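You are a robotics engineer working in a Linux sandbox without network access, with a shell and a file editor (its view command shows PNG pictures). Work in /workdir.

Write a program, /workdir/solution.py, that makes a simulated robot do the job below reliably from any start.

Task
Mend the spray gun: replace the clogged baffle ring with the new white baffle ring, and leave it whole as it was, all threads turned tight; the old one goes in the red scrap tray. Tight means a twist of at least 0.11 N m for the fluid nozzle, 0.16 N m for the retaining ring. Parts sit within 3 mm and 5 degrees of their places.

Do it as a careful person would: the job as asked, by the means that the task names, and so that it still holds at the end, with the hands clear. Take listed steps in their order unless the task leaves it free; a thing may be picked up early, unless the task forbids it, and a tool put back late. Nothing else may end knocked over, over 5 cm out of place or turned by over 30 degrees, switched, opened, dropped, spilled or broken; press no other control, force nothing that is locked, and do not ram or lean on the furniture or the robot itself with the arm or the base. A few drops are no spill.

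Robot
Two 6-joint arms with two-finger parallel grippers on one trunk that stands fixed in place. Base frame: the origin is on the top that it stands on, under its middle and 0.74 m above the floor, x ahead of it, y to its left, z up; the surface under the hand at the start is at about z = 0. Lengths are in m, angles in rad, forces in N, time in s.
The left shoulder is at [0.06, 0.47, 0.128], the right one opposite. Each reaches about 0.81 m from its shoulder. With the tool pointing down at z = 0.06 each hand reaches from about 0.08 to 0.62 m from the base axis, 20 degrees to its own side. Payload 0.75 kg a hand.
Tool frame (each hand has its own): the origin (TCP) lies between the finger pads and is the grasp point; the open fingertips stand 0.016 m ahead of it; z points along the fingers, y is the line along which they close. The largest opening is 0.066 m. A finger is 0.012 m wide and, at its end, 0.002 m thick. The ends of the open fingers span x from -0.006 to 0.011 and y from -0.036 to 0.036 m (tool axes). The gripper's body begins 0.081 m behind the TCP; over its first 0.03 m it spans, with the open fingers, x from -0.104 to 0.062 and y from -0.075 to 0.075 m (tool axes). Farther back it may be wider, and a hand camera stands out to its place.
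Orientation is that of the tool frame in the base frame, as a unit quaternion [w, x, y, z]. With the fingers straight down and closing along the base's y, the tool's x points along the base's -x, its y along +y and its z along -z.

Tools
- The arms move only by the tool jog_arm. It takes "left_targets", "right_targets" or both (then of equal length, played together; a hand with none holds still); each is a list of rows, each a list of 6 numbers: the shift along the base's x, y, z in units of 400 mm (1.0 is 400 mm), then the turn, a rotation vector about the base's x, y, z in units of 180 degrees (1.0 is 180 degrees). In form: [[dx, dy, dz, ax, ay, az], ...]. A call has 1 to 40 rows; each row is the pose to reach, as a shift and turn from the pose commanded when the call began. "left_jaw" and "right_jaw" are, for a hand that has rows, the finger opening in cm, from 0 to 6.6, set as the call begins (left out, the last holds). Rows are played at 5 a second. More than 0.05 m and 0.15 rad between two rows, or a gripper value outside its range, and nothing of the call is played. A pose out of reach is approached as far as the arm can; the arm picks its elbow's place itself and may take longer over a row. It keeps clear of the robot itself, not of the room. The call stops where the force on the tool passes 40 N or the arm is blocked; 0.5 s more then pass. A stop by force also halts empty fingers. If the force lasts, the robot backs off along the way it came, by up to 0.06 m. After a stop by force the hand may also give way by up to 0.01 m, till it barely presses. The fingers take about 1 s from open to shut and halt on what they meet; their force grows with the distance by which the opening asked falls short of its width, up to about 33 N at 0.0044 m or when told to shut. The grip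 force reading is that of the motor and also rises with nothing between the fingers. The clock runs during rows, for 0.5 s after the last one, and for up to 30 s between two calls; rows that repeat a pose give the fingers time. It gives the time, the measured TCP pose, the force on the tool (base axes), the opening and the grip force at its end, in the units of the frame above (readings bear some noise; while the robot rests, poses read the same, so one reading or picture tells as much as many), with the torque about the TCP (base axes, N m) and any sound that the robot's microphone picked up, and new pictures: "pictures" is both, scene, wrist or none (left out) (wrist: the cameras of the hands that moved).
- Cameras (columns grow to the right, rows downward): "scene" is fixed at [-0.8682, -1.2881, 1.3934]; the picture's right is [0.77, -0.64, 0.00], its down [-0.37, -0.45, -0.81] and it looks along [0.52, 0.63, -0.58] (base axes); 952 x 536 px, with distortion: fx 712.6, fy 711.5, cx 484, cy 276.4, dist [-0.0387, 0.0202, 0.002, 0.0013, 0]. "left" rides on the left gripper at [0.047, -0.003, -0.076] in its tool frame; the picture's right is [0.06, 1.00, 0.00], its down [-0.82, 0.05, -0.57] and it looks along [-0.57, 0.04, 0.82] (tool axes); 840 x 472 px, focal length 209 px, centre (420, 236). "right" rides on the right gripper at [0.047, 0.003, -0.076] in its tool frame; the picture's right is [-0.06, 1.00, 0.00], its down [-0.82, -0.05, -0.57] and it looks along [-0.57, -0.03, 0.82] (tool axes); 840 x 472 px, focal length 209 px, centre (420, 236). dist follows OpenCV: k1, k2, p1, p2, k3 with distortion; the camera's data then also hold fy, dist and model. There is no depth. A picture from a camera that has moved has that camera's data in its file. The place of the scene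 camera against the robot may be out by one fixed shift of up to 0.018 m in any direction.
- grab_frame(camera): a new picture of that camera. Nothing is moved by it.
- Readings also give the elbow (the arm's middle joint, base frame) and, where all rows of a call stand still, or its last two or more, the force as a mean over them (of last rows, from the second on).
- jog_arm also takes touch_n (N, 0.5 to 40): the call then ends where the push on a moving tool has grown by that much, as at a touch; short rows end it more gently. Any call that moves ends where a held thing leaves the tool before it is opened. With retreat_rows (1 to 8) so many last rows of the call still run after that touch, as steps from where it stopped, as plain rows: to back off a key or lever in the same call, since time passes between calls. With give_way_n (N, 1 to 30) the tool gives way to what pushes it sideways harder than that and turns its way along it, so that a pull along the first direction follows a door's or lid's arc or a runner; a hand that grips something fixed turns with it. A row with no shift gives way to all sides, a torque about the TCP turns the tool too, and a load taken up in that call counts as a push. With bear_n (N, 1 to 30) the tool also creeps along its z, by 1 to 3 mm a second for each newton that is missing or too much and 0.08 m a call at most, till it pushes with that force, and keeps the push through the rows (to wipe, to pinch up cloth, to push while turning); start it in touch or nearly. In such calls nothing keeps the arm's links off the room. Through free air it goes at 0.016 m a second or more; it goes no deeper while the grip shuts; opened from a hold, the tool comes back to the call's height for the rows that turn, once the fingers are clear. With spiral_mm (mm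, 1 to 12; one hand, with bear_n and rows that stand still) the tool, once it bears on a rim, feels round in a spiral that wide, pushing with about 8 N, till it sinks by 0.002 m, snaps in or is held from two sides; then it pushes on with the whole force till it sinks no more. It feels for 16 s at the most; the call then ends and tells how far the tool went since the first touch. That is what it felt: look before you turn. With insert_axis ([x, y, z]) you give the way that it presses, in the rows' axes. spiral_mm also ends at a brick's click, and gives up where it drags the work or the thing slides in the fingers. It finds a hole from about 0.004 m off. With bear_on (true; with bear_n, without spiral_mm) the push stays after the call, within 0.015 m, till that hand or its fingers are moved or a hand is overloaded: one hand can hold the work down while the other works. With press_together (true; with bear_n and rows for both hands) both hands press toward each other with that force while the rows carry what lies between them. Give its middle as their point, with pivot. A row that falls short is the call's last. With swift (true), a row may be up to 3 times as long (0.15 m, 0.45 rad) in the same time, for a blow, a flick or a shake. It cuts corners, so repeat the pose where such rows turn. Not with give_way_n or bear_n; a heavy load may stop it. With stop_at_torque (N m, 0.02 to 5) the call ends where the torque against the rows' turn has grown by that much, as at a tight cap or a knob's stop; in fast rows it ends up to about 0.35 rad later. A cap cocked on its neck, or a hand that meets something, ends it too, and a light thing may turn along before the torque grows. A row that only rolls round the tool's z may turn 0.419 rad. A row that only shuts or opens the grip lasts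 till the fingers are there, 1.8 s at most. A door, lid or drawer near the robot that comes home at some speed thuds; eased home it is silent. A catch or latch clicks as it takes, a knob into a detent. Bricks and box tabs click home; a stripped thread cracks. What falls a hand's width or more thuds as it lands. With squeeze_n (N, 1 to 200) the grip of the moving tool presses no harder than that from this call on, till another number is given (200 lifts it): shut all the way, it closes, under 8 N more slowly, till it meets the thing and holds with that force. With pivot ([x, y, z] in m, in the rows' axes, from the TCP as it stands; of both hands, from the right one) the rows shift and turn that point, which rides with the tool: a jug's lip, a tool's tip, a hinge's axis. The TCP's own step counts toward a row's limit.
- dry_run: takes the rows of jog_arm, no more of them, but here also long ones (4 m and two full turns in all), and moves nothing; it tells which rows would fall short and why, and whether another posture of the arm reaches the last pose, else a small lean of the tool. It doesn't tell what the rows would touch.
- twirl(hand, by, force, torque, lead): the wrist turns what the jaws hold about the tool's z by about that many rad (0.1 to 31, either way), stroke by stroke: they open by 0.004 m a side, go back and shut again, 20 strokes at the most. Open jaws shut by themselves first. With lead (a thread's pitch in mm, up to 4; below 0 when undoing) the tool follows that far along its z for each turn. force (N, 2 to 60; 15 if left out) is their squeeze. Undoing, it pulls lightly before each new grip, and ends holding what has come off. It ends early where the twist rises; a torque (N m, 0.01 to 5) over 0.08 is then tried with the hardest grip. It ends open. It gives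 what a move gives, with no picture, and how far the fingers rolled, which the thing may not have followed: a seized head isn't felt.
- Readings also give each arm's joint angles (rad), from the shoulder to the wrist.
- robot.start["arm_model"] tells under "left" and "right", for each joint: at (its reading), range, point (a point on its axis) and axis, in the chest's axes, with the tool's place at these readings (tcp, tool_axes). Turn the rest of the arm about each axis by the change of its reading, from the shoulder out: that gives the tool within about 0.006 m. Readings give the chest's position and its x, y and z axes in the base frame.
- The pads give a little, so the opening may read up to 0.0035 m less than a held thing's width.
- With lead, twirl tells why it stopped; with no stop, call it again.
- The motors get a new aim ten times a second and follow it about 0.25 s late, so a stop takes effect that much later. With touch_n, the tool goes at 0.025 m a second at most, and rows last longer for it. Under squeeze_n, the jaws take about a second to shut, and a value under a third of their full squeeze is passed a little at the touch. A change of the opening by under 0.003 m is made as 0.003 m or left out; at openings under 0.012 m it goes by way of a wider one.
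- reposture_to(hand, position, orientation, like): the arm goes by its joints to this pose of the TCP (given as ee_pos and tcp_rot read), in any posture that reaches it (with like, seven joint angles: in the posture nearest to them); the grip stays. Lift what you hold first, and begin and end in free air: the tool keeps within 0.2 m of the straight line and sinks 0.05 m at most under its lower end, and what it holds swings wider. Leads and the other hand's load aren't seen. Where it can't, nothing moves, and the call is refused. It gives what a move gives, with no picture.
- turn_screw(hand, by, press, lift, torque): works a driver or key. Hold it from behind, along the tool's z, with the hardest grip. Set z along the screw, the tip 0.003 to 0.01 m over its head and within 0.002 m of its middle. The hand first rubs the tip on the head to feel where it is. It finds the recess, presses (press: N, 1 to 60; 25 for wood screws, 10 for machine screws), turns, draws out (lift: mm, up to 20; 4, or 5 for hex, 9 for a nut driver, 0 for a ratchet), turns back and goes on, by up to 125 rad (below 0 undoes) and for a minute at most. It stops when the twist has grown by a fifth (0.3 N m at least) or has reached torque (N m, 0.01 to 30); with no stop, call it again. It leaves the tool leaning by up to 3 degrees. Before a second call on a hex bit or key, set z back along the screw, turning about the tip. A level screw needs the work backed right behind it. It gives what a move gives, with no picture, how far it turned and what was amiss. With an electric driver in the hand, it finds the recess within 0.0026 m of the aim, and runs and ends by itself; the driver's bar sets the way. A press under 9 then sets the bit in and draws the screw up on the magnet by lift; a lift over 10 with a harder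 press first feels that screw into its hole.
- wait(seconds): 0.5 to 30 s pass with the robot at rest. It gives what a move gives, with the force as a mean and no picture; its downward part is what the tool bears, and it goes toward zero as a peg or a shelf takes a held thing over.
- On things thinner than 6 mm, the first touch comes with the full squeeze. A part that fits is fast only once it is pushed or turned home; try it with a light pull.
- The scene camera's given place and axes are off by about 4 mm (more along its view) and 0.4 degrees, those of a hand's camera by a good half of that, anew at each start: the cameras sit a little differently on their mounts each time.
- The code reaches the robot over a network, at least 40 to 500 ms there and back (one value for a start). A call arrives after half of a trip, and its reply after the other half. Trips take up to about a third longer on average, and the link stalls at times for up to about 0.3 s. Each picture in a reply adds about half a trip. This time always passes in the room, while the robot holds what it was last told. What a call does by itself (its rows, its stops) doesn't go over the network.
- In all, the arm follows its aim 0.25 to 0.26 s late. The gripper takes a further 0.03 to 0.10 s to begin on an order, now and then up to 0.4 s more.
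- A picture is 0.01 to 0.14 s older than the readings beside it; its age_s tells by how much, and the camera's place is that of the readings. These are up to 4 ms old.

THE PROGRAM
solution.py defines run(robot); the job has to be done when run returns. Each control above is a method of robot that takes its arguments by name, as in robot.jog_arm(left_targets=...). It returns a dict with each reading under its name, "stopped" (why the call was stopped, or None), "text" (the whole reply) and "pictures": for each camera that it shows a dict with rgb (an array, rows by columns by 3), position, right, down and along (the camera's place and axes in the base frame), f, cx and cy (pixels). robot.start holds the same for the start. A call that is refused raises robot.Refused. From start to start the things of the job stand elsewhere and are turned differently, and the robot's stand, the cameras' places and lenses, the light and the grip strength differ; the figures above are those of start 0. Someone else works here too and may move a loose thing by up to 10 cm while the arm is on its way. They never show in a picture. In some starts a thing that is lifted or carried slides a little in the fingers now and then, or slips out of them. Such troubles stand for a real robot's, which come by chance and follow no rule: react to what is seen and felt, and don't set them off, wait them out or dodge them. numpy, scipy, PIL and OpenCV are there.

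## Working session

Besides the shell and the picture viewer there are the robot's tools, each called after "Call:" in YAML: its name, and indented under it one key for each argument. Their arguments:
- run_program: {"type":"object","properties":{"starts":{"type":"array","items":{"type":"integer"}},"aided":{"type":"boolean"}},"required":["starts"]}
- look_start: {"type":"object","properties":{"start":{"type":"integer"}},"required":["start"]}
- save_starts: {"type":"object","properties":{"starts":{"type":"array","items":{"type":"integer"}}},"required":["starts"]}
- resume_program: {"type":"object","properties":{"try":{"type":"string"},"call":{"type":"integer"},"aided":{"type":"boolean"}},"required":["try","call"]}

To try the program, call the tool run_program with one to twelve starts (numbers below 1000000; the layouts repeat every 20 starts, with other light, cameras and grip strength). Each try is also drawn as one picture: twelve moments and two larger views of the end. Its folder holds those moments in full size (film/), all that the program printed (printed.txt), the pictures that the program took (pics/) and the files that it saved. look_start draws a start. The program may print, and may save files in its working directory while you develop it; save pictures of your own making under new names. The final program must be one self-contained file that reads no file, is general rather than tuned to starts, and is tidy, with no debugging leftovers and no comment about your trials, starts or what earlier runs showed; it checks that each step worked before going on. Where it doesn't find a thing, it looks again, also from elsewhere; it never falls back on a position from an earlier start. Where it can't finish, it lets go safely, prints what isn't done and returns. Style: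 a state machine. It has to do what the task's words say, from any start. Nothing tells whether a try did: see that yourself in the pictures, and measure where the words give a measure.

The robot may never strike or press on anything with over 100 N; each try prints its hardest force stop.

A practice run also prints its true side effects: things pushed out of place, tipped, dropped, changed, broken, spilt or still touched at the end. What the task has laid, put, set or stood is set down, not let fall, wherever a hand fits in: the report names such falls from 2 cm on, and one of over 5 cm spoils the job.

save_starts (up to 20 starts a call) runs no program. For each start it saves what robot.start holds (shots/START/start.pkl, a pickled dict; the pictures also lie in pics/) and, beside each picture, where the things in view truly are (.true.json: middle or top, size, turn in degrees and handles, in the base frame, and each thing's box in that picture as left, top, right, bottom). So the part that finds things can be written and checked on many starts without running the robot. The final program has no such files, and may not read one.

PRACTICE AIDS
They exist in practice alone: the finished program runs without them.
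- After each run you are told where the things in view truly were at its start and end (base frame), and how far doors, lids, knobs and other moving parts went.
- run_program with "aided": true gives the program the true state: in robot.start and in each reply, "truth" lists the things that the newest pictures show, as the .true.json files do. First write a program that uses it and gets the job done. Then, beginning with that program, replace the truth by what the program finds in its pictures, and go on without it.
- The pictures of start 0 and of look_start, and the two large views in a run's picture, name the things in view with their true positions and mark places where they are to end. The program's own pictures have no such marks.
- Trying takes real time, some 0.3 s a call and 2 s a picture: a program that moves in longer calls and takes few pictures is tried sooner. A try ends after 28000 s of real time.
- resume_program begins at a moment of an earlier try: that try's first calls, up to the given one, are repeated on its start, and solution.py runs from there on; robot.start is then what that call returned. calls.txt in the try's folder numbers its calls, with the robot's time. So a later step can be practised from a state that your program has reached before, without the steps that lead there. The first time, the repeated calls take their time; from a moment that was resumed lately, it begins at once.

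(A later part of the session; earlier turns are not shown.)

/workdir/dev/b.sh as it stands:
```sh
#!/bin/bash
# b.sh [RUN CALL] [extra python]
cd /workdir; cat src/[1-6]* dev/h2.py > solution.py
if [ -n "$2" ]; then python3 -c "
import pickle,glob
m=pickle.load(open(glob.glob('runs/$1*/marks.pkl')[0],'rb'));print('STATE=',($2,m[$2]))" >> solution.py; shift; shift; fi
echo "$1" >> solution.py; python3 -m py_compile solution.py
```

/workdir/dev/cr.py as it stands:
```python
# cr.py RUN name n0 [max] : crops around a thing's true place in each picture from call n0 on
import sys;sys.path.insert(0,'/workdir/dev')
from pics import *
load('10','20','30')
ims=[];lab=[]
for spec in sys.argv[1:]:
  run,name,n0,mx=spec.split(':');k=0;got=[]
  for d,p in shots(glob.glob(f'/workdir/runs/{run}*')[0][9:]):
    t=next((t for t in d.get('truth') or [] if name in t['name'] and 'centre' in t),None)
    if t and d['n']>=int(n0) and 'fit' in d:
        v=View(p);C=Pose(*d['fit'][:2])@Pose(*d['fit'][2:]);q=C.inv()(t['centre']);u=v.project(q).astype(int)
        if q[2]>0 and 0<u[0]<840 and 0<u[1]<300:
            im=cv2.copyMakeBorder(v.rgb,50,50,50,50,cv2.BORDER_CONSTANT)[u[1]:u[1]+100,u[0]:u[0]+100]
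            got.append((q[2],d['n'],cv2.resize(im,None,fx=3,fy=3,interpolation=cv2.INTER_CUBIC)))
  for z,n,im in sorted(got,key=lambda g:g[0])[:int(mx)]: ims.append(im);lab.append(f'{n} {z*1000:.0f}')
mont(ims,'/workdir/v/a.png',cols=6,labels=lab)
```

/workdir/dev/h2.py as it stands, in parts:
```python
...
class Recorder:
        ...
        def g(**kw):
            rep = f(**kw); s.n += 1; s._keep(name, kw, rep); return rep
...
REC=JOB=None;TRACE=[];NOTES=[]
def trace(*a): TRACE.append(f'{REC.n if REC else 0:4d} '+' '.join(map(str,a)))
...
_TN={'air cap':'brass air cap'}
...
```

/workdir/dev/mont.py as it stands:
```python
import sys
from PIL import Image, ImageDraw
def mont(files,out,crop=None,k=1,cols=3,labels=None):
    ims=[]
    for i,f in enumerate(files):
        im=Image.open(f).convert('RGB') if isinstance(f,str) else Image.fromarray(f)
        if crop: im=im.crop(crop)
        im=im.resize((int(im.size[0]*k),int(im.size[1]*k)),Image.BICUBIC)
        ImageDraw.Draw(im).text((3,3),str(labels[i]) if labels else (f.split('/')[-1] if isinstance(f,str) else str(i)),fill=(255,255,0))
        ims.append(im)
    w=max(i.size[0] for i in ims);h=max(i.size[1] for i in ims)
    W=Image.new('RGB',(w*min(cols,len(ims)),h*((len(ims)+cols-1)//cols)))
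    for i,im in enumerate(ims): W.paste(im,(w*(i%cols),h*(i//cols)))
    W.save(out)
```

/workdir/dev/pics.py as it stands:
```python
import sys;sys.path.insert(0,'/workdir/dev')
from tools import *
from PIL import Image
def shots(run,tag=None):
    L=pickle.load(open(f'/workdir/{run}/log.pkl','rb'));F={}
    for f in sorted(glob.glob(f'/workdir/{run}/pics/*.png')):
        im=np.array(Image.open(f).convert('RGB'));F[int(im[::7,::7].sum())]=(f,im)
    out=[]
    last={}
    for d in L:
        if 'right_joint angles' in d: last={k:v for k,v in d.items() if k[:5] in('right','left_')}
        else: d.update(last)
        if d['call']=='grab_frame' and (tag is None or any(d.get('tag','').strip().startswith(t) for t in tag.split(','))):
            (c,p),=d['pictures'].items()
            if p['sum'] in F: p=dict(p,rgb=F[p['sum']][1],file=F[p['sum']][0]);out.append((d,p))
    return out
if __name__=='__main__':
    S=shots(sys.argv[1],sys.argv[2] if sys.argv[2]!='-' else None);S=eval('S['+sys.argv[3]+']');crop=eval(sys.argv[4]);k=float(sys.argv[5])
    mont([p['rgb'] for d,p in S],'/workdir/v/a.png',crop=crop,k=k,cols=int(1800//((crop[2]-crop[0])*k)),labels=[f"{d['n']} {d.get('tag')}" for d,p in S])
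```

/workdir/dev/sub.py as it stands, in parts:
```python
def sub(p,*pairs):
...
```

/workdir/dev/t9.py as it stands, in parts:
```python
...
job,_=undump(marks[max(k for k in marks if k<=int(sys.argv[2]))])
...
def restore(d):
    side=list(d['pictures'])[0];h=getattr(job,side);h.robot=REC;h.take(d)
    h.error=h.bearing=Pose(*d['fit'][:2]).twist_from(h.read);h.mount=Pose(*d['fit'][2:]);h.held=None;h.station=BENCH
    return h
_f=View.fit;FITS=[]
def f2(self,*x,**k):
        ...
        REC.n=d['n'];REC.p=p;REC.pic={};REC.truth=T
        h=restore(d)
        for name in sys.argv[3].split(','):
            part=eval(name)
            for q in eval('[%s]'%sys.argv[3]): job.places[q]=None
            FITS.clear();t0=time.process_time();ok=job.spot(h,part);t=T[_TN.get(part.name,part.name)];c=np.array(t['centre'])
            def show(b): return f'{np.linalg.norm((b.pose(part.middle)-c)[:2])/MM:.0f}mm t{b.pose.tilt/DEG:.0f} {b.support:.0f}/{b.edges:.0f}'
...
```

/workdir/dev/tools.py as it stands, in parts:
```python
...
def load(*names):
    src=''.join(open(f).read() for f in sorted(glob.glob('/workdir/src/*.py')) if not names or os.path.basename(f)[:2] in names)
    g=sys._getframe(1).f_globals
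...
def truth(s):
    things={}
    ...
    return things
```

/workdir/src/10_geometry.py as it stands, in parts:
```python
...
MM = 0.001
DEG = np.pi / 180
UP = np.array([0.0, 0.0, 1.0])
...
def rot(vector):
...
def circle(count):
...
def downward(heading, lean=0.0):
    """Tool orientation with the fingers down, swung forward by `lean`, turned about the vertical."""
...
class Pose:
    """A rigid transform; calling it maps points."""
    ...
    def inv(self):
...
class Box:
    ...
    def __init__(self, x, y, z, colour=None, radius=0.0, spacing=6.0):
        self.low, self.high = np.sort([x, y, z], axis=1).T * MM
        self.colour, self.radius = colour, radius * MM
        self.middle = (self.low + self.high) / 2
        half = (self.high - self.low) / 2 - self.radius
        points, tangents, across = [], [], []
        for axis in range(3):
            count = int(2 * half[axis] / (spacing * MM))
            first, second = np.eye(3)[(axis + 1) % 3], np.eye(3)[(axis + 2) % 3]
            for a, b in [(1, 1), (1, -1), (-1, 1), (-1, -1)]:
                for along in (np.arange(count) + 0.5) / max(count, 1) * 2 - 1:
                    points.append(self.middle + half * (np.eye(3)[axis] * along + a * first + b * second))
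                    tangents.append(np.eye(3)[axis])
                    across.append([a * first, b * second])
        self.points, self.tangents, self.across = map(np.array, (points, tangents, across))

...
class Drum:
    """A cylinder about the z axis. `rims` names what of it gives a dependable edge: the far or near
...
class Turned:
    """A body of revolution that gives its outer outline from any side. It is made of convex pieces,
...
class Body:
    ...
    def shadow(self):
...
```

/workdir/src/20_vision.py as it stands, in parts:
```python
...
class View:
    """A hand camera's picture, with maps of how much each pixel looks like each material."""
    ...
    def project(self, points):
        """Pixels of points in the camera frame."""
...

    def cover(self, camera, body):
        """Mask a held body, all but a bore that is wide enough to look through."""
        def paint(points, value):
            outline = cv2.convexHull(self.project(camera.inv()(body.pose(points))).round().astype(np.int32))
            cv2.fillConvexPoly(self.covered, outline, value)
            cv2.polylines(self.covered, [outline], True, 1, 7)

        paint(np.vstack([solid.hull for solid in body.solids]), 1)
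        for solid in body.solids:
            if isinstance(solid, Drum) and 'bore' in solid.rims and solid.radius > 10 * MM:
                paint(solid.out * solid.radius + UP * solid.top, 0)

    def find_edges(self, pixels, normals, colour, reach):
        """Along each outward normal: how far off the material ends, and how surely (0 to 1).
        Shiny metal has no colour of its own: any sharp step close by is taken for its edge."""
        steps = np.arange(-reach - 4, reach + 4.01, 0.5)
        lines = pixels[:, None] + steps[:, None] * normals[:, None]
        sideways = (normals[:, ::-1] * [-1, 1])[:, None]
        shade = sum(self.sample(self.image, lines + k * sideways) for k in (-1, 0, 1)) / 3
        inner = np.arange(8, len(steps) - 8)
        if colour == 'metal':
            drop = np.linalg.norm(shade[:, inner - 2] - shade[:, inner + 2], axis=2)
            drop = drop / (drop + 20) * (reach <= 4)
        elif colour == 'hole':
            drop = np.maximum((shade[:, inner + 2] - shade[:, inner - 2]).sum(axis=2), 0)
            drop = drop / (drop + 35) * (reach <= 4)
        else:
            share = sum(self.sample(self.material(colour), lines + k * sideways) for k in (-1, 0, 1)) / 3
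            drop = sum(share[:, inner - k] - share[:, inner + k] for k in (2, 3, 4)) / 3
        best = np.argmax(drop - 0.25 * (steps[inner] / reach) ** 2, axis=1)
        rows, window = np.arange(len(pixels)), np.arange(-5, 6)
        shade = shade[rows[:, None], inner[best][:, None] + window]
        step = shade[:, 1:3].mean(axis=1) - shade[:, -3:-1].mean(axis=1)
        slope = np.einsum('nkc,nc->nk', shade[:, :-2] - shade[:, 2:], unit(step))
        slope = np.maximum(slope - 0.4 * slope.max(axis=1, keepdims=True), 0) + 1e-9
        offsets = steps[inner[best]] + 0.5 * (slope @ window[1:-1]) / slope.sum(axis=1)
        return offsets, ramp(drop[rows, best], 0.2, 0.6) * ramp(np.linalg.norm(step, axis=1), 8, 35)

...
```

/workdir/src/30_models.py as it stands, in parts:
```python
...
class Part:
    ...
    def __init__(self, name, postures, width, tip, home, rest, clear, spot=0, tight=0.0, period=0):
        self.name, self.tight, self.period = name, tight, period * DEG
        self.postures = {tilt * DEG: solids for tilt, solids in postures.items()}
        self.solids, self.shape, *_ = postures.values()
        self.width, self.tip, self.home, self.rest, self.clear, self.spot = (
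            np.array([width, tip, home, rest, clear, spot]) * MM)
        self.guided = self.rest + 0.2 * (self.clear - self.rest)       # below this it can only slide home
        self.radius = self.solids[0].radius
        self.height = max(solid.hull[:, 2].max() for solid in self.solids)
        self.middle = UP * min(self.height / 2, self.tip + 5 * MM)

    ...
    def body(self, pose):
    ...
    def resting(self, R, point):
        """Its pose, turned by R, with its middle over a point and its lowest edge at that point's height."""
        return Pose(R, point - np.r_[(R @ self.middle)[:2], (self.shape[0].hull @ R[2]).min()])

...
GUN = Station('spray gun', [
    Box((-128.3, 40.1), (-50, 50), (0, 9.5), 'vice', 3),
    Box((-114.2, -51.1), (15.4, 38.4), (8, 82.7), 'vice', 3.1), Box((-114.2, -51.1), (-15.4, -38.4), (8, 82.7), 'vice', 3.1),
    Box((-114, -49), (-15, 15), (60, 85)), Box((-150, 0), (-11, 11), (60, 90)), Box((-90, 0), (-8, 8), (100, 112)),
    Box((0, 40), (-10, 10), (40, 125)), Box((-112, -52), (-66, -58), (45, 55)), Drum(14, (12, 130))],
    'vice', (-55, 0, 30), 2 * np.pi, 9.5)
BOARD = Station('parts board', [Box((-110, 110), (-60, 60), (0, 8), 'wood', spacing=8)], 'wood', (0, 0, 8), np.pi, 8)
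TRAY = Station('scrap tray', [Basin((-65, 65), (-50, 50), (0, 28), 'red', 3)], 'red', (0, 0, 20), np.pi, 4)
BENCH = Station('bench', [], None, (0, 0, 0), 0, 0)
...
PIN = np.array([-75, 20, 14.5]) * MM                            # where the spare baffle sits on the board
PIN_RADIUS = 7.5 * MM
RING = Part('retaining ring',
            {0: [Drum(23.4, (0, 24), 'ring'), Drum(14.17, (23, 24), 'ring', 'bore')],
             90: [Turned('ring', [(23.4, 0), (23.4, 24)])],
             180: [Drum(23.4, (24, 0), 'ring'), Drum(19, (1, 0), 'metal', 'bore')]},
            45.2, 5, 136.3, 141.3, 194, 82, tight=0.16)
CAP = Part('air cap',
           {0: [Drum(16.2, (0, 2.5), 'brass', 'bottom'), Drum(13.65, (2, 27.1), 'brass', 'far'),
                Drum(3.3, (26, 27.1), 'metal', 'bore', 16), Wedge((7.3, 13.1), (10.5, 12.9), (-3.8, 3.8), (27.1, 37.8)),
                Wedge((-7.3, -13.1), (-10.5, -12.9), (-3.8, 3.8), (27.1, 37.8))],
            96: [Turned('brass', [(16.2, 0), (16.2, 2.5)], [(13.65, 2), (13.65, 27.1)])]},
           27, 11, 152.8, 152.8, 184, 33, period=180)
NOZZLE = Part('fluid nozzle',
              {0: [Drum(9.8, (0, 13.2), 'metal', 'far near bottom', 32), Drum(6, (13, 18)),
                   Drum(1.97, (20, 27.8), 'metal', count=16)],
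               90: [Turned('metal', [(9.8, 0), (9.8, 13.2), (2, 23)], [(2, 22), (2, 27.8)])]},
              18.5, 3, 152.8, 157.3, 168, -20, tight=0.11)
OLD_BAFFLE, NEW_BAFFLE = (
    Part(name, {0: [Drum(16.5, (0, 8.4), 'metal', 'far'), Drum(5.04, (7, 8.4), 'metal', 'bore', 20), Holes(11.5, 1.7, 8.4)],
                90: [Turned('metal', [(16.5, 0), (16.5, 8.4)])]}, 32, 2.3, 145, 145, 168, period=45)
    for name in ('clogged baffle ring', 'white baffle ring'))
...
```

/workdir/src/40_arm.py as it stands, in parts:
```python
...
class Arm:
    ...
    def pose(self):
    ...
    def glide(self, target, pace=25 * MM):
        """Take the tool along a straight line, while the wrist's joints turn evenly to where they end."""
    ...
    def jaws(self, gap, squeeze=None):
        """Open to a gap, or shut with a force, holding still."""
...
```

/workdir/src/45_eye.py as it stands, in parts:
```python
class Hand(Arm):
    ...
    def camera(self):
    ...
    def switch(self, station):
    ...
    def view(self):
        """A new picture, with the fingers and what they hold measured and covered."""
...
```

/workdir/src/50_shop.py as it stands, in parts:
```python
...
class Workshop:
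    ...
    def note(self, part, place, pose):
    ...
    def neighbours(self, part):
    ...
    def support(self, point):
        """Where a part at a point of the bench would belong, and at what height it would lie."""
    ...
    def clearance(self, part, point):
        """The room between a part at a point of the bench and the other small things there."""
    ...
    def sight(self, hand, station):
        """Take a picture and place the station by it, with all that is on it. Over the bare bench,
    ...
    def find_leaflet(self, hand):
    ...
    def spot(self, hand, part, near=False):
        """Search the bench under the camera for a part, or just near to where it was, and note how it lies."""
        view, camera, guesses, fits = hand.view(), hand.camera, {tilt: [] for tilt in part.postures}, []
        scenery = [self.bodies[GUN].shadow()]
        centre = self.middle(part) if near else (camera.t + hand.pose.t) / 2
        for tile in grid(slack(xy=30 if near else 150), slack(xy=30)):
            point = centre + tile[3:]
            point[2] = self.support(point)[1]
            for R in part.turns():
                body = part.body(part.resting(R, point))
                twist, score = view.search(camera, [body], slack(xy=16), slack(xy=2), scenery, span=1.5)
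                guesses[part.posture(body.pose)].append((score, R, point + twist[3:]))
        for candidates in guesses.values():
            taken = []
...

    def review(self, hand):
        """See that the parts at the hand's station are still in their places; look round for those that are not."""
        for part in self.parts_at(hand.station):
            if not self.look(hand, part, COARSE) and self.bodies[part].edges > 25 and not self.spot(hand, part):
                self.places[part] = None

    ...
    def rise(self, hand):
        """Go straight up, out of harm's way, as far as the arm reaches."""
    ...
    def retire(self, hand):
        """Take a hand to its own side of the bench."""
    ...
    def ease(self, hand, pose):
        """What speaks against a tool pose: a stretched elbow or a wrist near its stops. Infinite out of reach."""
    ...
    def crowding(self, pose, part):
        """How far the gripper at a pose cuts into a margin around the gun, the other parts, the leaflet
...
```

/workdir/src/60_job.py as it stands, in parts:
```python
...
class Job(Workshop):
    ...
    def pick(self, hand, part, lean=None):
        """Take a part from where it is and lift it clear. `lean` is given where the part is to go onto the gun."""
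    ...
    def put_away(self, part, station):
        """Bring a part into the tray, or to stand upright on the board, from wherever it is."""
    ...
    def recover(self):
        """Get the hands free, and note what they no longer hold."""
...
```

View /workdir/v/a.png

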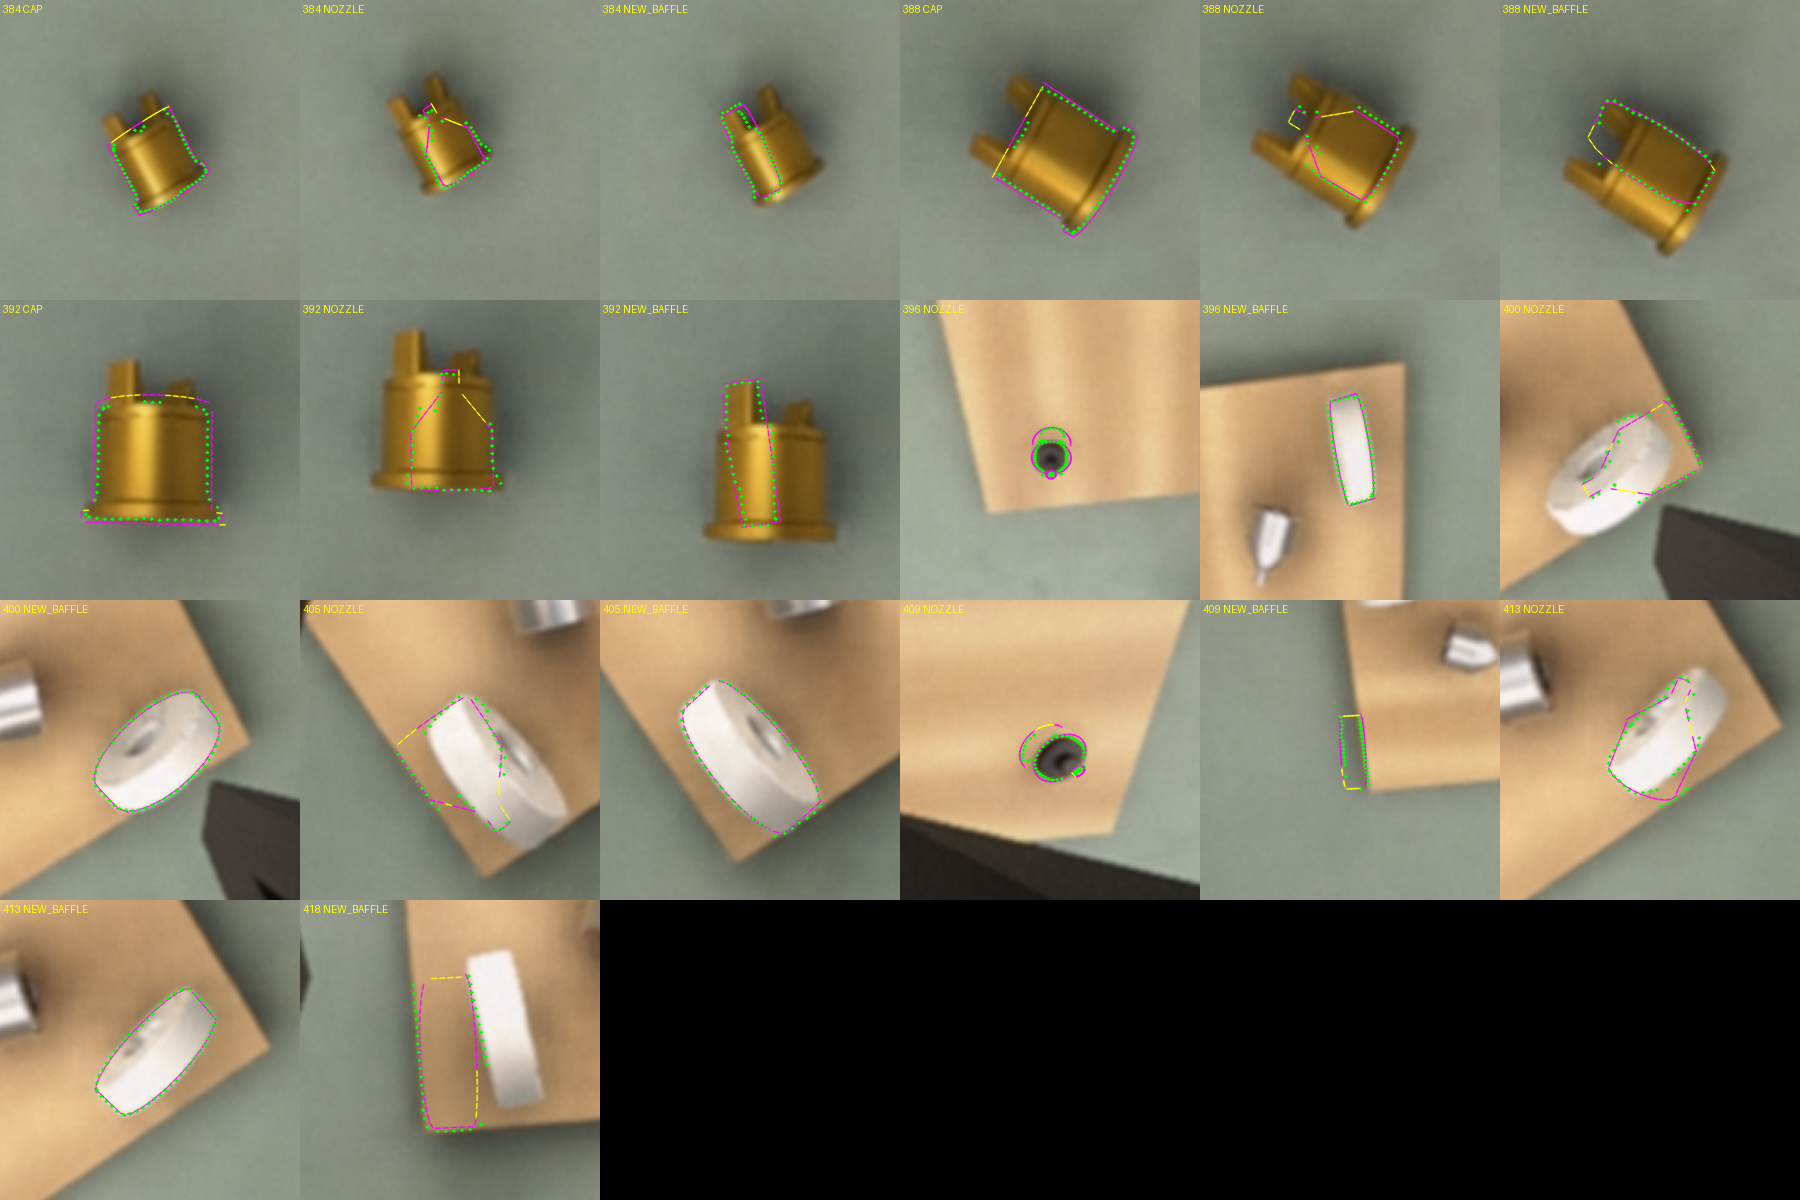

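```bash
cd /workdir; sed -n 1,60p dev/tools.py; python3 dev/cr.py 033_start5:nozzle:375:6 033_start5:white:375:6; cp v/a.png v/b.png
```

```text
import sys,pickle,json,glob,os
sys.path.insert(0,'/workdir/dev')
from mont import mont
import numpy as np
np.set_printoptions(precision=1,suppress=True,linewidth=200)
def load(*names):
    src=''.join(open(f).read() for f in sorted(glob.glob('/workdir/src/*.py')) if not names or os.path.basename(f)[:2] in names)
    g=sys._getframe(1).f_globals
    exec(compile(src,'solution','exec'),g)
def draw(view,camera,bodies,crop=(200,0,650,300),k=3,reach=2):
    import cv2
    im=cv2.resize(view.rgb,None,fx=k,fy=k,interpolation=cv2.INTER_CUBIC)
    for body,colour,points,uv,n in view.outlines(camera,bodies):
        off,w=view.find_edges(uv,n,colour,reach)
        for i in range(len(uv)):
            a=(uv[i]+.5)*k-.5;t=np.array([-n[i,1],n[i,0]])*3
            cv2.line(im,tuple(((a-t)*16).astype(int)),tuple(((a+t)*16).astype(int)),(255,0,255) if w[i]>.2 else (255,255,0),1,cv2.LINE_AA,4)
            if w[i]>.2: cv2.circle(im,tuple(((a+off[i]*n[i]*k)*16).astype(int)),18,(0,255,0),-1,cv2.LINE_AA,4)
    return im[crop[1]*k:crop[3]*k,crop[0]*k:crop[2]*k]
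def truth(s):
    things={}
    for c in ['scene','left','right']:
        for x in json.load(open(f'/workdir/shots/{s}/pics/000_{c}.true.json'))['things']:
            if 'size' in x: things[x['name']]=x
    return things
```

View /workdir/v/b.png

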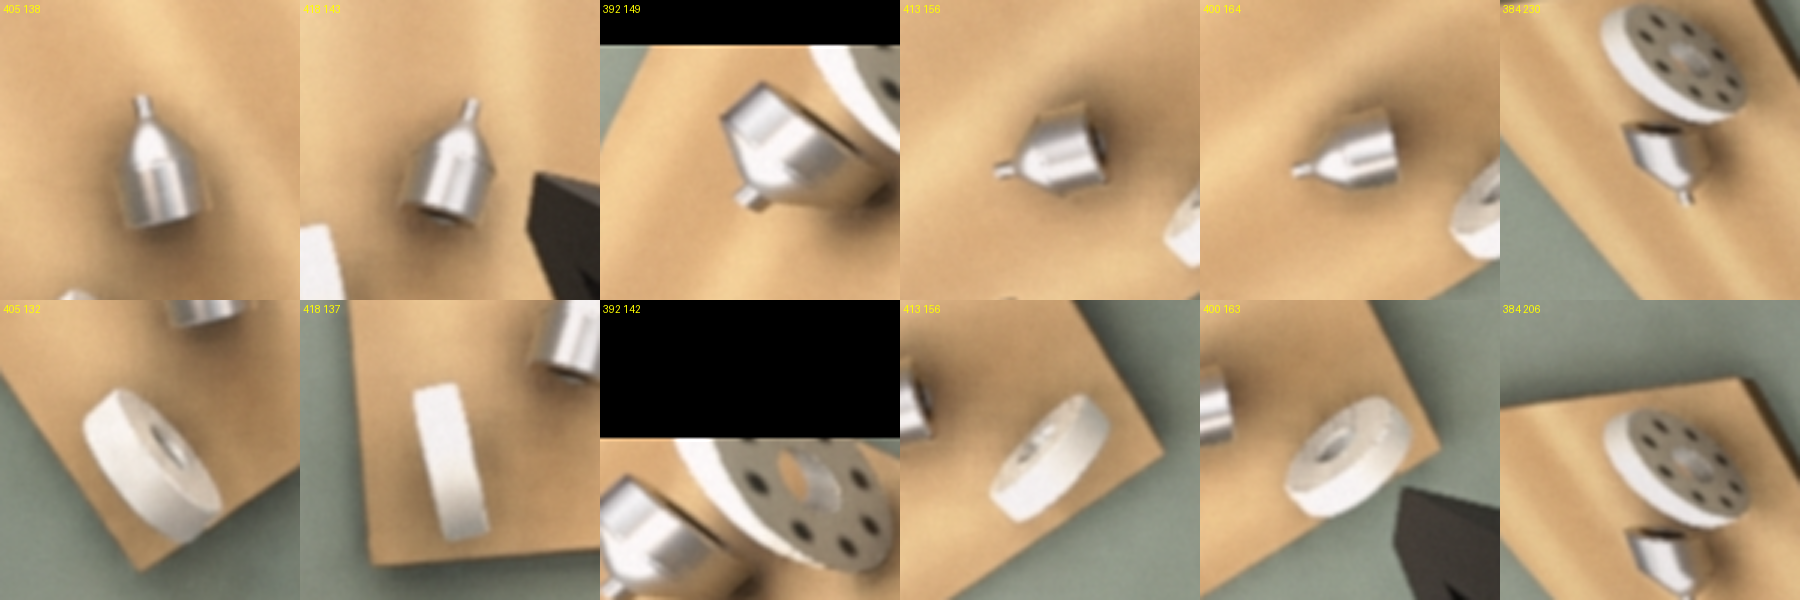

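```bash
cd /workdir; cat > dev/col.py <<'EOF'
import sys;sys.path.insert(0,'/workdir/dev')
from pics import *
load('10','20','30')
ims=[];lab=[]
for spec in sys.argv[1:]:
  run,name,n0,n1,mx=spec.split(':');got=[]
  for d,p in shots(glob.glob(f'/workdir/runs/{run}*')[0][9:]):
    t=next((t for t in d.get('truth') or [] if name in t['name'] and 'centre' in t),None)
    if t and int(n0)<=d['n']<=int(n1) and 'fit' in d and not d.get('held'):
        v=View(p);C=Pose(*d['fit'][:2])@Pose(*d['fit'][2:]);q=C.inv()(t['centre']);u=v.project(q).astype(int)
        if q[2]>0.1 and 40<u[0]<800 and 40<u[1]<300: got.append((q[2],d['n'],v,u))
  for z,n,v,u in sorted(got,key=lambda g:g[0])[:int(mx)]:
    s=np.s_[u[1]-40:u[1]+40,u[0]-40:u[0]+40];r=int(.006*209/z);c=np.s_[u[1]-r:u[1]+r,u[0]-r:u[0]+r]
    print(run,name,n,'red',np.percentile(v.red[c],[20,50,80])*100,'blue',np.percentile(v.blue[c],[20,50,80])*100,'light',np.percentile(v.image[c][...,1],[20,50,80]),'med',np.median(v.image[...,1]).round())
    ims.append(cv2.resize(np.clip(v.image[s],0,255).astype(np.uint8),None,fx=3,fy=3,interpolation=cv2.INTER_CUBIC));lab.append(f'{run} {n}')
mont(ims,'/workdir/v/a.png',cols=7,labels=lab)
EOF
python3 dev/col.py 033_start5:nozzle:375:500:2 033_start5:white:375:500:2 031_start1:clogged:250:420:2 031_start3:clogged:250:420:2 031_start8:clogged:250:420:2 031_start11:clogged:250:420:2 031_start1:nozzle:330:480:2 031_start3:nozzle:330:480:2 031_start8:nozzle:330:480:2 031_start8:white:0:100:1 031_start3:white:0:100:1 031_start11:white:0:100:1
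```

```text
033_start5 nozzle 405 red [ 1.7  4.  11.3] blue [-15.5  -5.6  -3.4] light [138.4 193.6 233.5] med 143.0
033_start5 nozzle 418 red [1.6 2.4 7.6] blue [-10.   -3.7  -2.9] light [140.  213.3 235.5] med 141.0
033_start5 white 405 red [2.6 4.7 6.7] blue [-11.8  -8.9  -6.2] light [170.3 207.5 231. ] med 143.0
033_start5 white 418 red [1.  1.8 4.5] blue [-7.3 -4.3 -2.6] light [213.5 236.9 239.6] med 141.0
031_start1 clogged 255 red [-25.8 -16.8  -4.5] blue [-45.9 -29.2 -13. ] light [ 84.7 123.2 158.5] med 96.0
031_start1 clogged 280 red [-27.7 -16.4  -4.5] blue [-47.5 -29.3 -10.3] light [ 94.9 140.3 188.6] med 98.0
031_start3 clogged 296 red [-29.7  -5.7   2.7] blue [-59.5 -23.9 -10.9] light [ 95.7 107.  146.2] med 137.0
031_start3 clogged 293 red [-28.4  -3.9   4.1] blue [-55.9 -20.2 -10.3] light [105.8 123.  165.6] med 133.0
031_start8 clogged 284 red [-20.8  -7.6   1.3] blue [-49.  -28.8 -12.9] light [ 77.4 106.6 154.7] med 115.0
031_start8 clogged 278 red [-16.3  -6.    1.4] blue [-43.7 -27.1 -12.9] light [ 77.5 111.5 175.8] med 113.0
031_start11 clogged 267 red [-11.4   0.    5. ] blue [-35.2 -10.3  -4.9] light [ 66.8  92.8 194.4] med 109.0
031_start11 clogged 261 red [-8.9  0.4  3.5] blue [-27.8 -10.5  -4.2] light [ 80.7 115.2 226. ] med 121.0
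031_start3 nozzle 473 red [1.  2.7 5.1] blue [-7.6 -5.8 -1.8] light [ 81.5 103.8 215.1] med 90.0
031_start3 nozzle 480 red [1.1 3.9 5.5] blue [-8.  -6.3 -3.4] light [ 81.2 104.7 202.5] med 89.0
031_start8 nozzle 374 red [15.  19.6 21.4] blue [-34.6 -32.3 -19.3] light [ 89.8 100.6 129.3] med 105.0
031_start8 nozzle 371 red [17.3 20.6 22.9] blue [-35.8 -34.  -23.6] light [ 83.4  92.9 116.6] med 99.0
031_start8 white 14 red [2.3 3.  4.1] blue [-6.9 -5.9 -5.4] light [131.1 224.4 231.8] med 111.0
031_start3 white 14 red [3.6 3.9 4.4] blue [-7.1 -6.4 -6. ] light [162.8 226.8 229.3] med 109.0
031_start11 white 14 red [-1.2 -0.9  1.2] blue [-4.8 -1.7 -1.4] light [198.2 251.8 254.5] med 140.0
```

View /workdir/v/a.png

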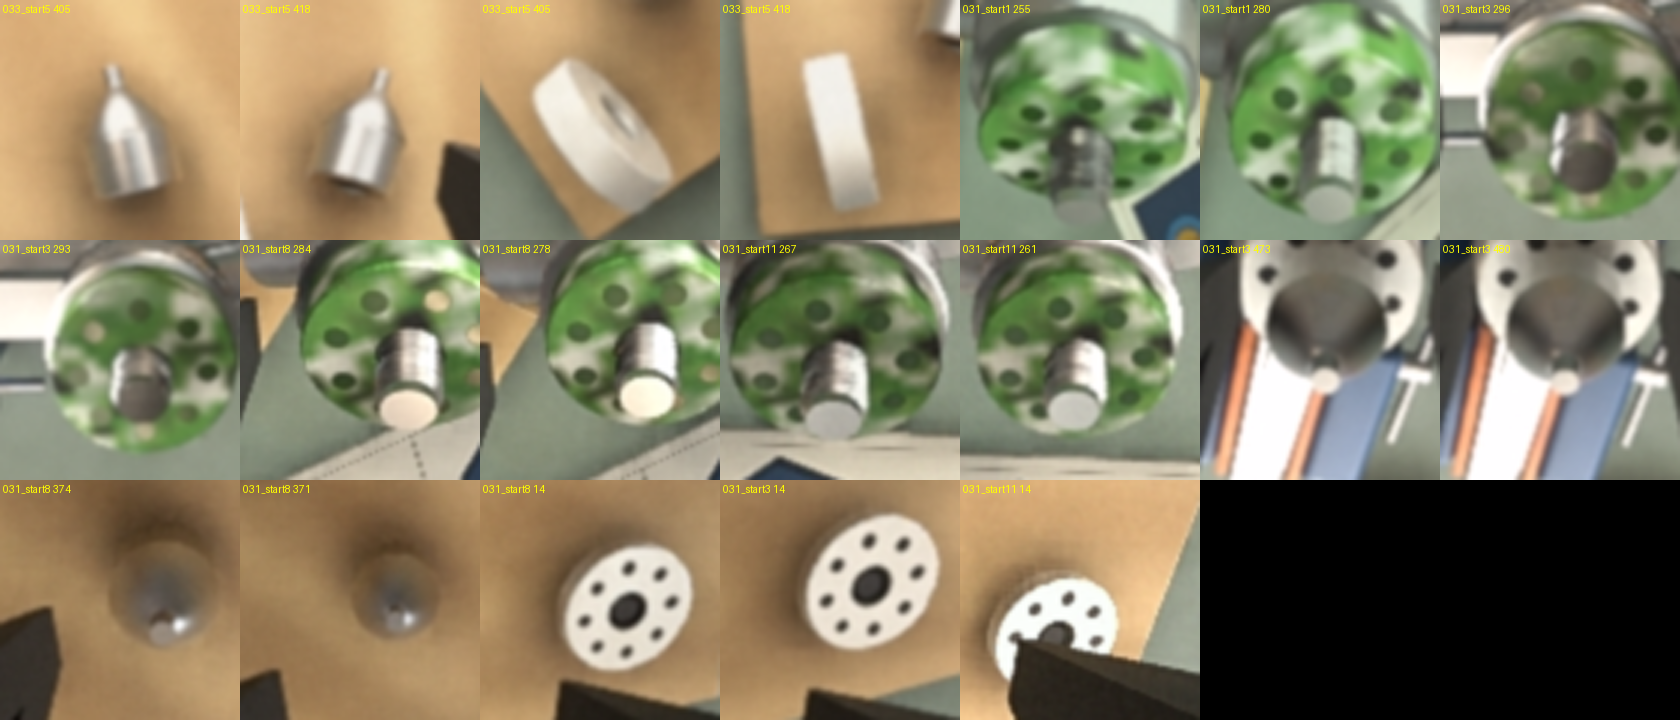

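```bash
cd /workdir; cat > /tmp/e2.py <<'EOF'
import sys;sys.path.insert(0,'/workdir/dev')
from sub import sub
sub('src/20_vision.py',(("    def cover(self, camera, body):","    def find_edges("),'''    def paint(self, points, inside=1, edge=7):
        """Mask the edge of the outline of some points in the camera frame; mask its inside, clear it or leave it."""
        if points[:, 2].min() > 0.005:
            outline = cv2.convexHull(self.project(points).round().astype(np.int32))
            if inside is not None:
                cv2.fillConvexPoly(self.covered, outline, inside)
            cv2.polylines(self.covered, [outline], True, 1, edge)

    def cover(self, camera, body):
        """Mask a body, all but a bore that is wide enough to look through."""
        place = camera.inv() @ body.pose
        self.paint(place(np.vstack([solid.hull for solid in body.solids])))
        for solid in body.solids:
            if isinstance(solid, Drum) and 'bore' in solid.rims and solid.radius > 10 * MM:
                self.paint(place(solid.out * solid.radius + UP * solid.top), 0)

'''))
sub('src/10_geometry.py',("""        self.middle = (self.low + self.high) / 2
""","""        self.middle = (self.low + self.high) / 2
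        self.hull = np.array(list(itertools.product(*zip(self.low, self.high))))
"""))
sub('src/50_shop.py',("""        scenery = [self.bodies[GUN].shadow()]
        centre""","""        scenery = [self.bodies[GUN].shadow()]
        self.cover_known(view, camera, part)
        centre"""),
("    def review(self, hand):",'''    def cover_known(self, view, camera, part):
        """Mask the edges that belong to other things than the part."""
        for station in (BOARD, TRAY, GUN):
            view.paint(camera.inv()(self.bodies[station].pose(station.solids[0].hull)), None)
        for other in self.neighbours(part):
            view.paint(camera.inv()(self.bodies[other].pose(other.shape[0].hull)), edge=5)
        if part is not NEW_BAFFLE:
            pin = [circle(8) * PIN_RADIUS + PIN + UP * z for z in (-6 * MM, 6 * MM)]
            view.paint(camera.inv()(self.bodies[BOARD].pose(np.vstack(pin))), edge=5)

    def review(self, hand):'''))
sub('src/30_models.py',("""                90: [Turned('metal', [(16.5, 0), (16.5, 8.4)])]}, 32,""","""                90: [Turned('metal', [(16.5, 0), (16.5, 8.4)])],
                180: [Drum(16.5, (8.4, 0), 'metal', 'far'), Drum(5.04, (1, 0), 'metal', 'bore', 20)]},
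         32,"""))
sub('dev/t9.py',("""            for q in eval('[%s]'%sys.argv[3]): job.places[q]=None
""","""            for q in (CAP,NOZZLE,NEW_BAFFLE,RING):
                t=T.get(_TN.get(q.name,q.name));c=np.array(t['centre']);job.note(q,BENCH if q is not part else None,q.resting(rot(UP*(t['yaw']+90)*DEG)@rot([0,t['tilt']*DEG,0]),np.r_[c[:2],job.support(c)[1]]))
"""),("    return h\n","    if 0: pass\n    return h\n"),
("        h=restore(d)\n","        h=restore(d);e=h.error.copy();job.sight(h,BENCH)\n"))
EOF
python3 /tmp/e2.py; python3 dev/t9.py 033_start5 257 NOZZLE,NEW_BAFFLE 388 396 400 405 409 413 418
```

```text
388 z109 off292 NOZZLE False  | near [] far ['279mm t0 19/35'] 4s
388 z109 off263 NEW_BAFFLE False  | near [] far ['191mm t90 11/22'] 4s
396 z207 off23 NOZZLE True 7 a66 | near ['7mm t90 27/46', '1mm t90 26/45'] far ['86mm t0 3/26'] 4s
396 z207 off32 NEW_BAFFLE True 3 a-169 | near ['3mm t90 46/46', '3mm t90 45/45'] far ['69mm t90 11/20'] 4s
400 z108 off25 NOZZLE True 3 a81 | near ['3mm t90 35/46', '4mm t90 25/42'] far ['128mm t0 0/0'] 3s
400 z108 off55 NEW_BAFFLE False  | near ['6mm t180 19/40', '6mm t180 19/40'] far ['160mm t90 1/1'] 3s
405 z66 off3 NOZZLE True 8 a59 | near ['8mm t90 21/42', '13mm t0 22/48'] far ['193mm t90 6/7'] 3s
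405 z66 off41 NEW_BAFFLE True 2 a-170 | near ['1mm t90 40/40', '1mm t90 39/39'] far ['148mm t90 6/14'] 3s
409 z203 off64 NOZZLE True 3 a69 | near ['3mm t90 29/43', '5mm t90 23/45'] far ['195mm t90 14/21'] 3s
409 z203 off25 NEW_BAFFLE True 3 a-172 | near ['4mm t90 34/46', '3mm t90 32/46'] far ['152mm t90 17/26'] 4s
413 z107 off45 NOZZLE True 4 a68 | near ['3mm t90 27/46', '8mm t90 25/46'] far ['198mm t0 8/11'] 3s
413 z107 off24 NEW_BAFFLE True 2 a11 | near ['1mm t90 49/49', '1mm t90 49/49'] far ['152mm t90 10/21'] 4s
418 z72 off43 NOZZLE True 2 a-61 | near ['2mm t90 25/45', '4mm t90 24/44'] far ['248mm t90 9/10'] 3s
418 z72 off3 NEW_BAFFLE True 2 a-170 | near ['2mm t90 47/47', '2mm t90 46/47'] far ['165mm t90 11/19'] 4s
```

View /workdir/v/a.png

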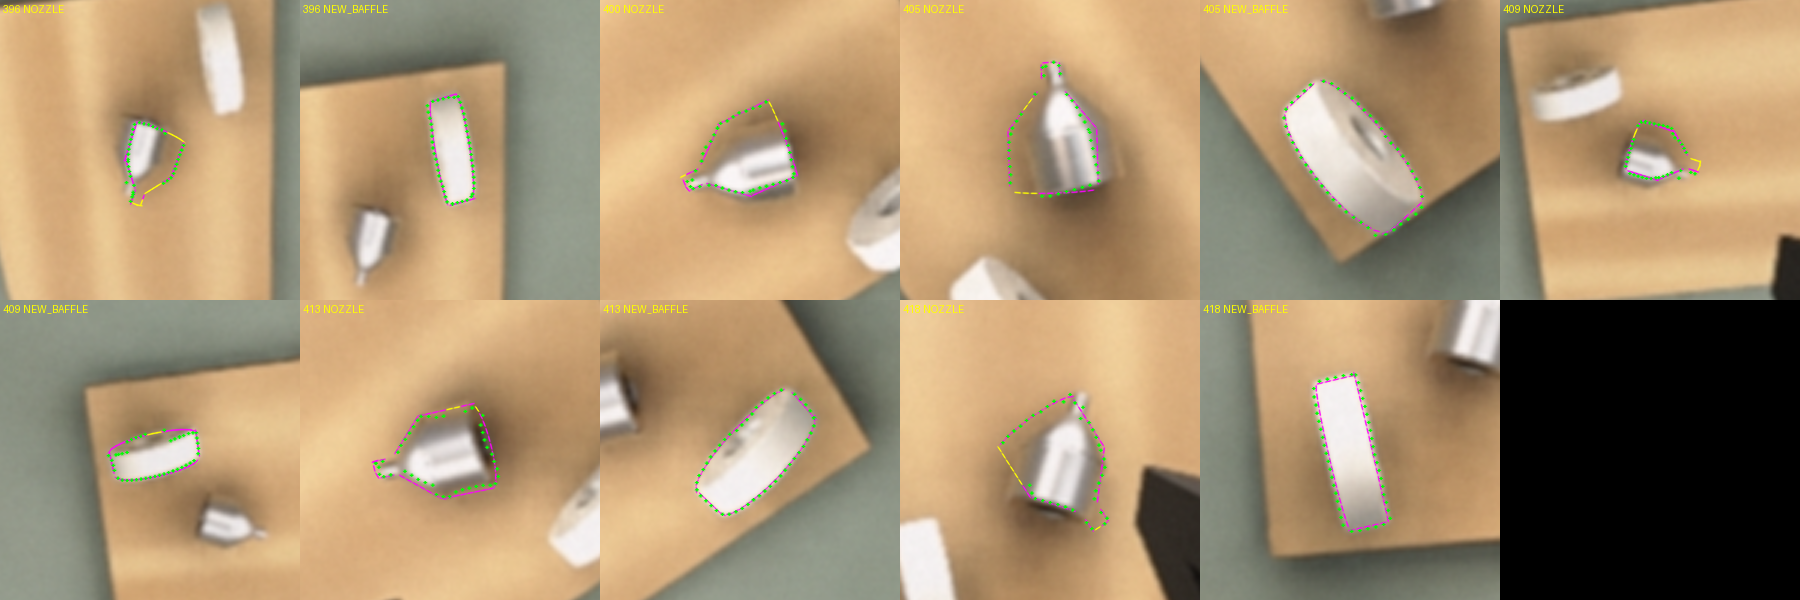

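```bash
cd /workdir; cat > /tmp/e3.py <<'EOF'
import sys;sys.path.insert(0,'/workdir/dev')
from sub import sub
sub('src/30_models.py',("""               90: [Turned('metal', [(9.8, 0), (9.8, 13.2), (2, 23)], [(2, 22), (2, 27.8)])]},""",
"""               90: [Turned('metal', [(7, 0), (7, 13.2), (1.8, 22.5)], [(1.8, 22), (1.8, 27.8)])]},     # its flanks mirror the bench"""),
("        self.height = max(solid.hull[:, 2].max() for solid in self.solids)\n","        self.hull = np.vstack([solid.hull for solid in self.solids])\n        self.height = self.hull[:, 2].max()\n"),
("(self.shape[0].hull @ R[2]).min()","(self.hull @ R[2]).min()"))
sub('src/50_shop.py',("other.shape[0].hull","other.hull"))
EOF
python3 /tmp/e3.py; python3 dev/t9.py 033_start5 257 NOZZLE 396 400 405 409 413 418; cat dev/hs.py
```

```text
396 z207 off23 NOZZLE True 2 a79 | near ['2mm t90 35/41', '4mm t90 27/41'] far ['29mm t90 6/27'] 4s
400 z108 off25 NOZZLE True 5 a63 | near ['6mm t90 31/41', '6mm t90 29/41'] far ['128mm t0 0/0'] 4s
405 z66 off3 NOZZLE True 7 a76 | near ['7mm t90 30/40', '8mm t90 23/40'] far ['200mm t0 6/9'] 3s
409 z203 off64 NOZZLE True 6 a79 | near ['7mm t90 36/40', '7mm t90 33/38'] far ['193mm t90 13/22'] 3s
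413 z107 off45 NOZZLE True 5 a65 | near ['5mm t90 26/40', '1mm t0 23/62'] far ['188mm t90 11/15'] 3s
418 z72 off43 NOZZLE True 5 a72 | near ['5mm t90 27/39', '6mm t90 22/40'] far ['245mm t90 9/10'] 3s
# hs.py RUN... : held-part measurement on every picture, starting from the recorded held pose
import sys;sys.path.insert(0,'/workdir/dev')
from pics import *
import time
load('10','20','30','40','45');U=np.r_[[DEG]*3,[MM]*3];ims=[];lab=[]
F=View.fit;R=[]
def f(s,*a): r=F(s,*a);R.append(a[3][0]);return r
View.fit=f
for run in sys.argv[1:]:
  S={};t=time.time()
  for d,p in shots(glob.glob(f'/workdir/runs/{run}*')[0][9:]):
    if not d.get('held'): continue
    h=Hand.__new__(Hand);h.mount=Pose(*d['fit'][2:]);o=h.part=eval(d['held'][0]);h.slid=False
    h.held=Body(o.solids,Pose(*d['held'][1:]),h.GIVE);h.held.prior=p0=h.held.pose
    v=View(p);v.cover_fingers(h.mount,d['gap']);R.clear();h.measure_held(v);sh=[b.support/(b.edges+1e-9) for b in R]
    S.setdefault(d['held'][0],[]).append(sh+[np.nan]*(3-len(sh)))
    if h.slid:
        print(run,d['n'],o.name,h.held.pose.twist_from(p0)/U,np.round(np.array(sh)*100));ims.append(draw(v,h.mount,[h.held],crop=(345,120,495,270),k=2));lab.append(str(d['n']))
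  print(run,'%.0fs'%(time.time()-t),' | '.join(f"{k[:3]} n{len(a)} min{np.min(np.array(a)[:,0]):.2f} med{np.median(np.array(a)[:,0]):.2f} gain{np.nanmax(np.r_[0,np.array(a)[:,2]-np.array(a)[:,1]]):.2f}" for k,a in S.items()))
if ims: mont(ims[:12],'/workdir/v/a.png',cols=6,labels=lab)
```

View /workdir/v/a.png

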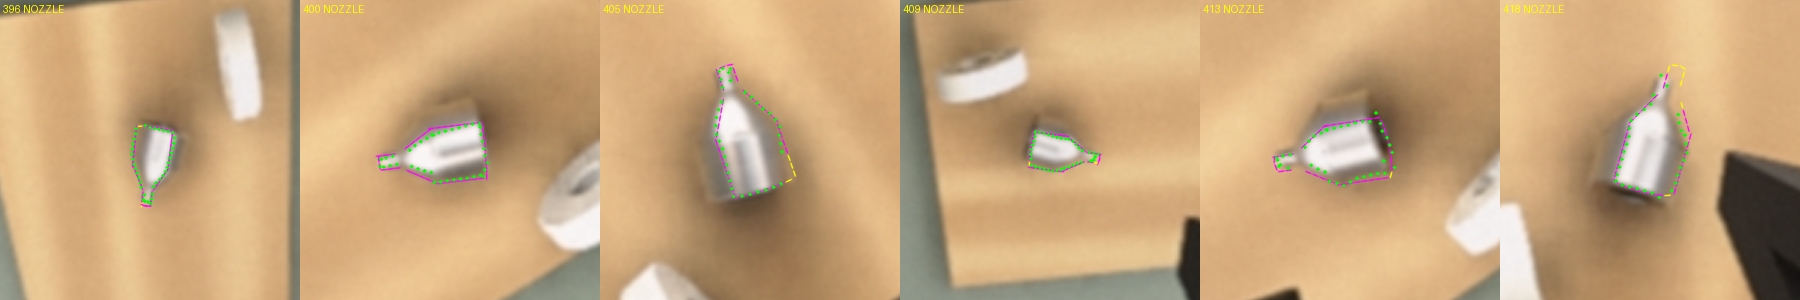

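```bash
cd /workdir; cat > dev/lay.hook <<'EOF'
def lay(job,part,rng,xy=None):
    h=job.right;job.pick(h,part,-37*DEG);job.rise(h)
    for _ in range(3000):
        p=np.r_[rng.uniform(.1,.36),rng.uniform(-.42,.0),.05];T=Pose(downward(rng.uniform(-180,180)*DEG,LEAN*DEG),p)
        if job.ease(h,T)<.5 and job.ease(h,Pose(T.R,[*p[:2],.235]))<3 and not job.crowding(T,part) and job.clearance(part,p)>.02 and not job.crowding(Pose(downward(T.yaw),p),part): break
    h.glide(Pose(T.R,[*p[:2],.235]));h.glide(T);h.switch(BENCH);h.jaws(.066)
    h.held=None;job.note(part,None,Pose(t=p+np.r_[rng.normal(size=2)*.05,0]));job.rise(h);return p
def tr(part): return REC.truth.get(_TN.get(part.name,part.name))
def HOOK(job,state):
    rng=np.random.default_rng(SEED);h=job.right;out=[]
    job.retire(h);job.find_leaflet(h);trace('leaflet',len(job.leaflet),job.leaflet.min(axis=0)*1000 if len(job.leaflet) else '')
    for part in PARTS:
        try: p=lay(job,part,rng)
        except Trouble as e: out.append(f'skip {part.name} {e}');job.recover();continue
        trace('== laid',part.name,p*1000);n=REC.n;T=[]
        for _ in range(4):
            try: job.put_away(part,BOARD);break
            except Trouble as e: trace('TROUBLE',e);T.append(f'{REC.n} {e}');job.recover()
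        t=tr(part);out.append(f"{part.name} {n}-{REC.n} laid {p*1000} now {np.array(t['centre'])*1000} tilt {t['tilt']} {T}")
    NOTES[:]=out;print('\n'.join(out));NOTES.clear()
    raise ValueError
EOF
python3 dev/hs.py 031_start1 031_start3 031_start8 030_start7; dev/b.sh 031_start5 257 "SEED=1;LEAN=50;PARTS=(CAP,NOZZLE,RING,NEW_BAFFLE)$(echo; cat dev/lay.hook)"; cat dev/lay.py | head -5
```

```text
031_start1 2s RIN n5 min0.71 med0.80 gain0.00 | CAP n6 min0.92 med0.95 gain0.00 | NOZ n7 min0.58 med0.93 gain0.14 | OLD n12 min0.87 med0.89 gain0.00
031_start3 6s RIN n28 min0.44 med0.89 gain0.01 | CAP n25 min0.75 med0.80 gain0.00 | NOZ n15 min0.57 med0.87 gain0.12 | OLD n4 min0.84 med0.91 gain0.00 | NEW n12 min0.86 med1.00 gain0.00
031_start8 6s RIN n28 min0.24 med0.69 gain0.17 | CAP n21 min0.82 med0.85 gain0.00 | NOZ n17 min0.32 med0.76 gain0.20 | OLD n4 min0.89 med0.94 gain0.00 | NEW n13 min0.91 med1.00 gain0.00
030_start7 106 retaining ring [-0.3 22.9  1.7  7.8  0.8  6.7] [11.  4. 77.]
030_start7 108 retaining ring [-0.4 22.7  1.9  7.7  0.8  6.8] [12.  4. 75.]
030_start7 109 retaining ring [-0.4 22.8  1.9  7.8  0.8  6.7] [12.  4. 76.]
030_start7 112 retaining ring [-0.1 19.2  0.8  7.   0.4  8.1] [11.  2. 66.]
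030_start7 2s RIN n5 min0.11 med0.12 gain0.74 | CAP n6 min0.89 med0.93 gain0.00 | NOZ n7 min0.54 med0.85 gain0.15
import sys;sys.path.insert(0,'/workdir/dev')
from tools import *
load('10')
from PIL import Image,ImageDraw
W=Image.new('RGB',(5*380,4*400),'white');D=ImageDraw.Draw(W)
```

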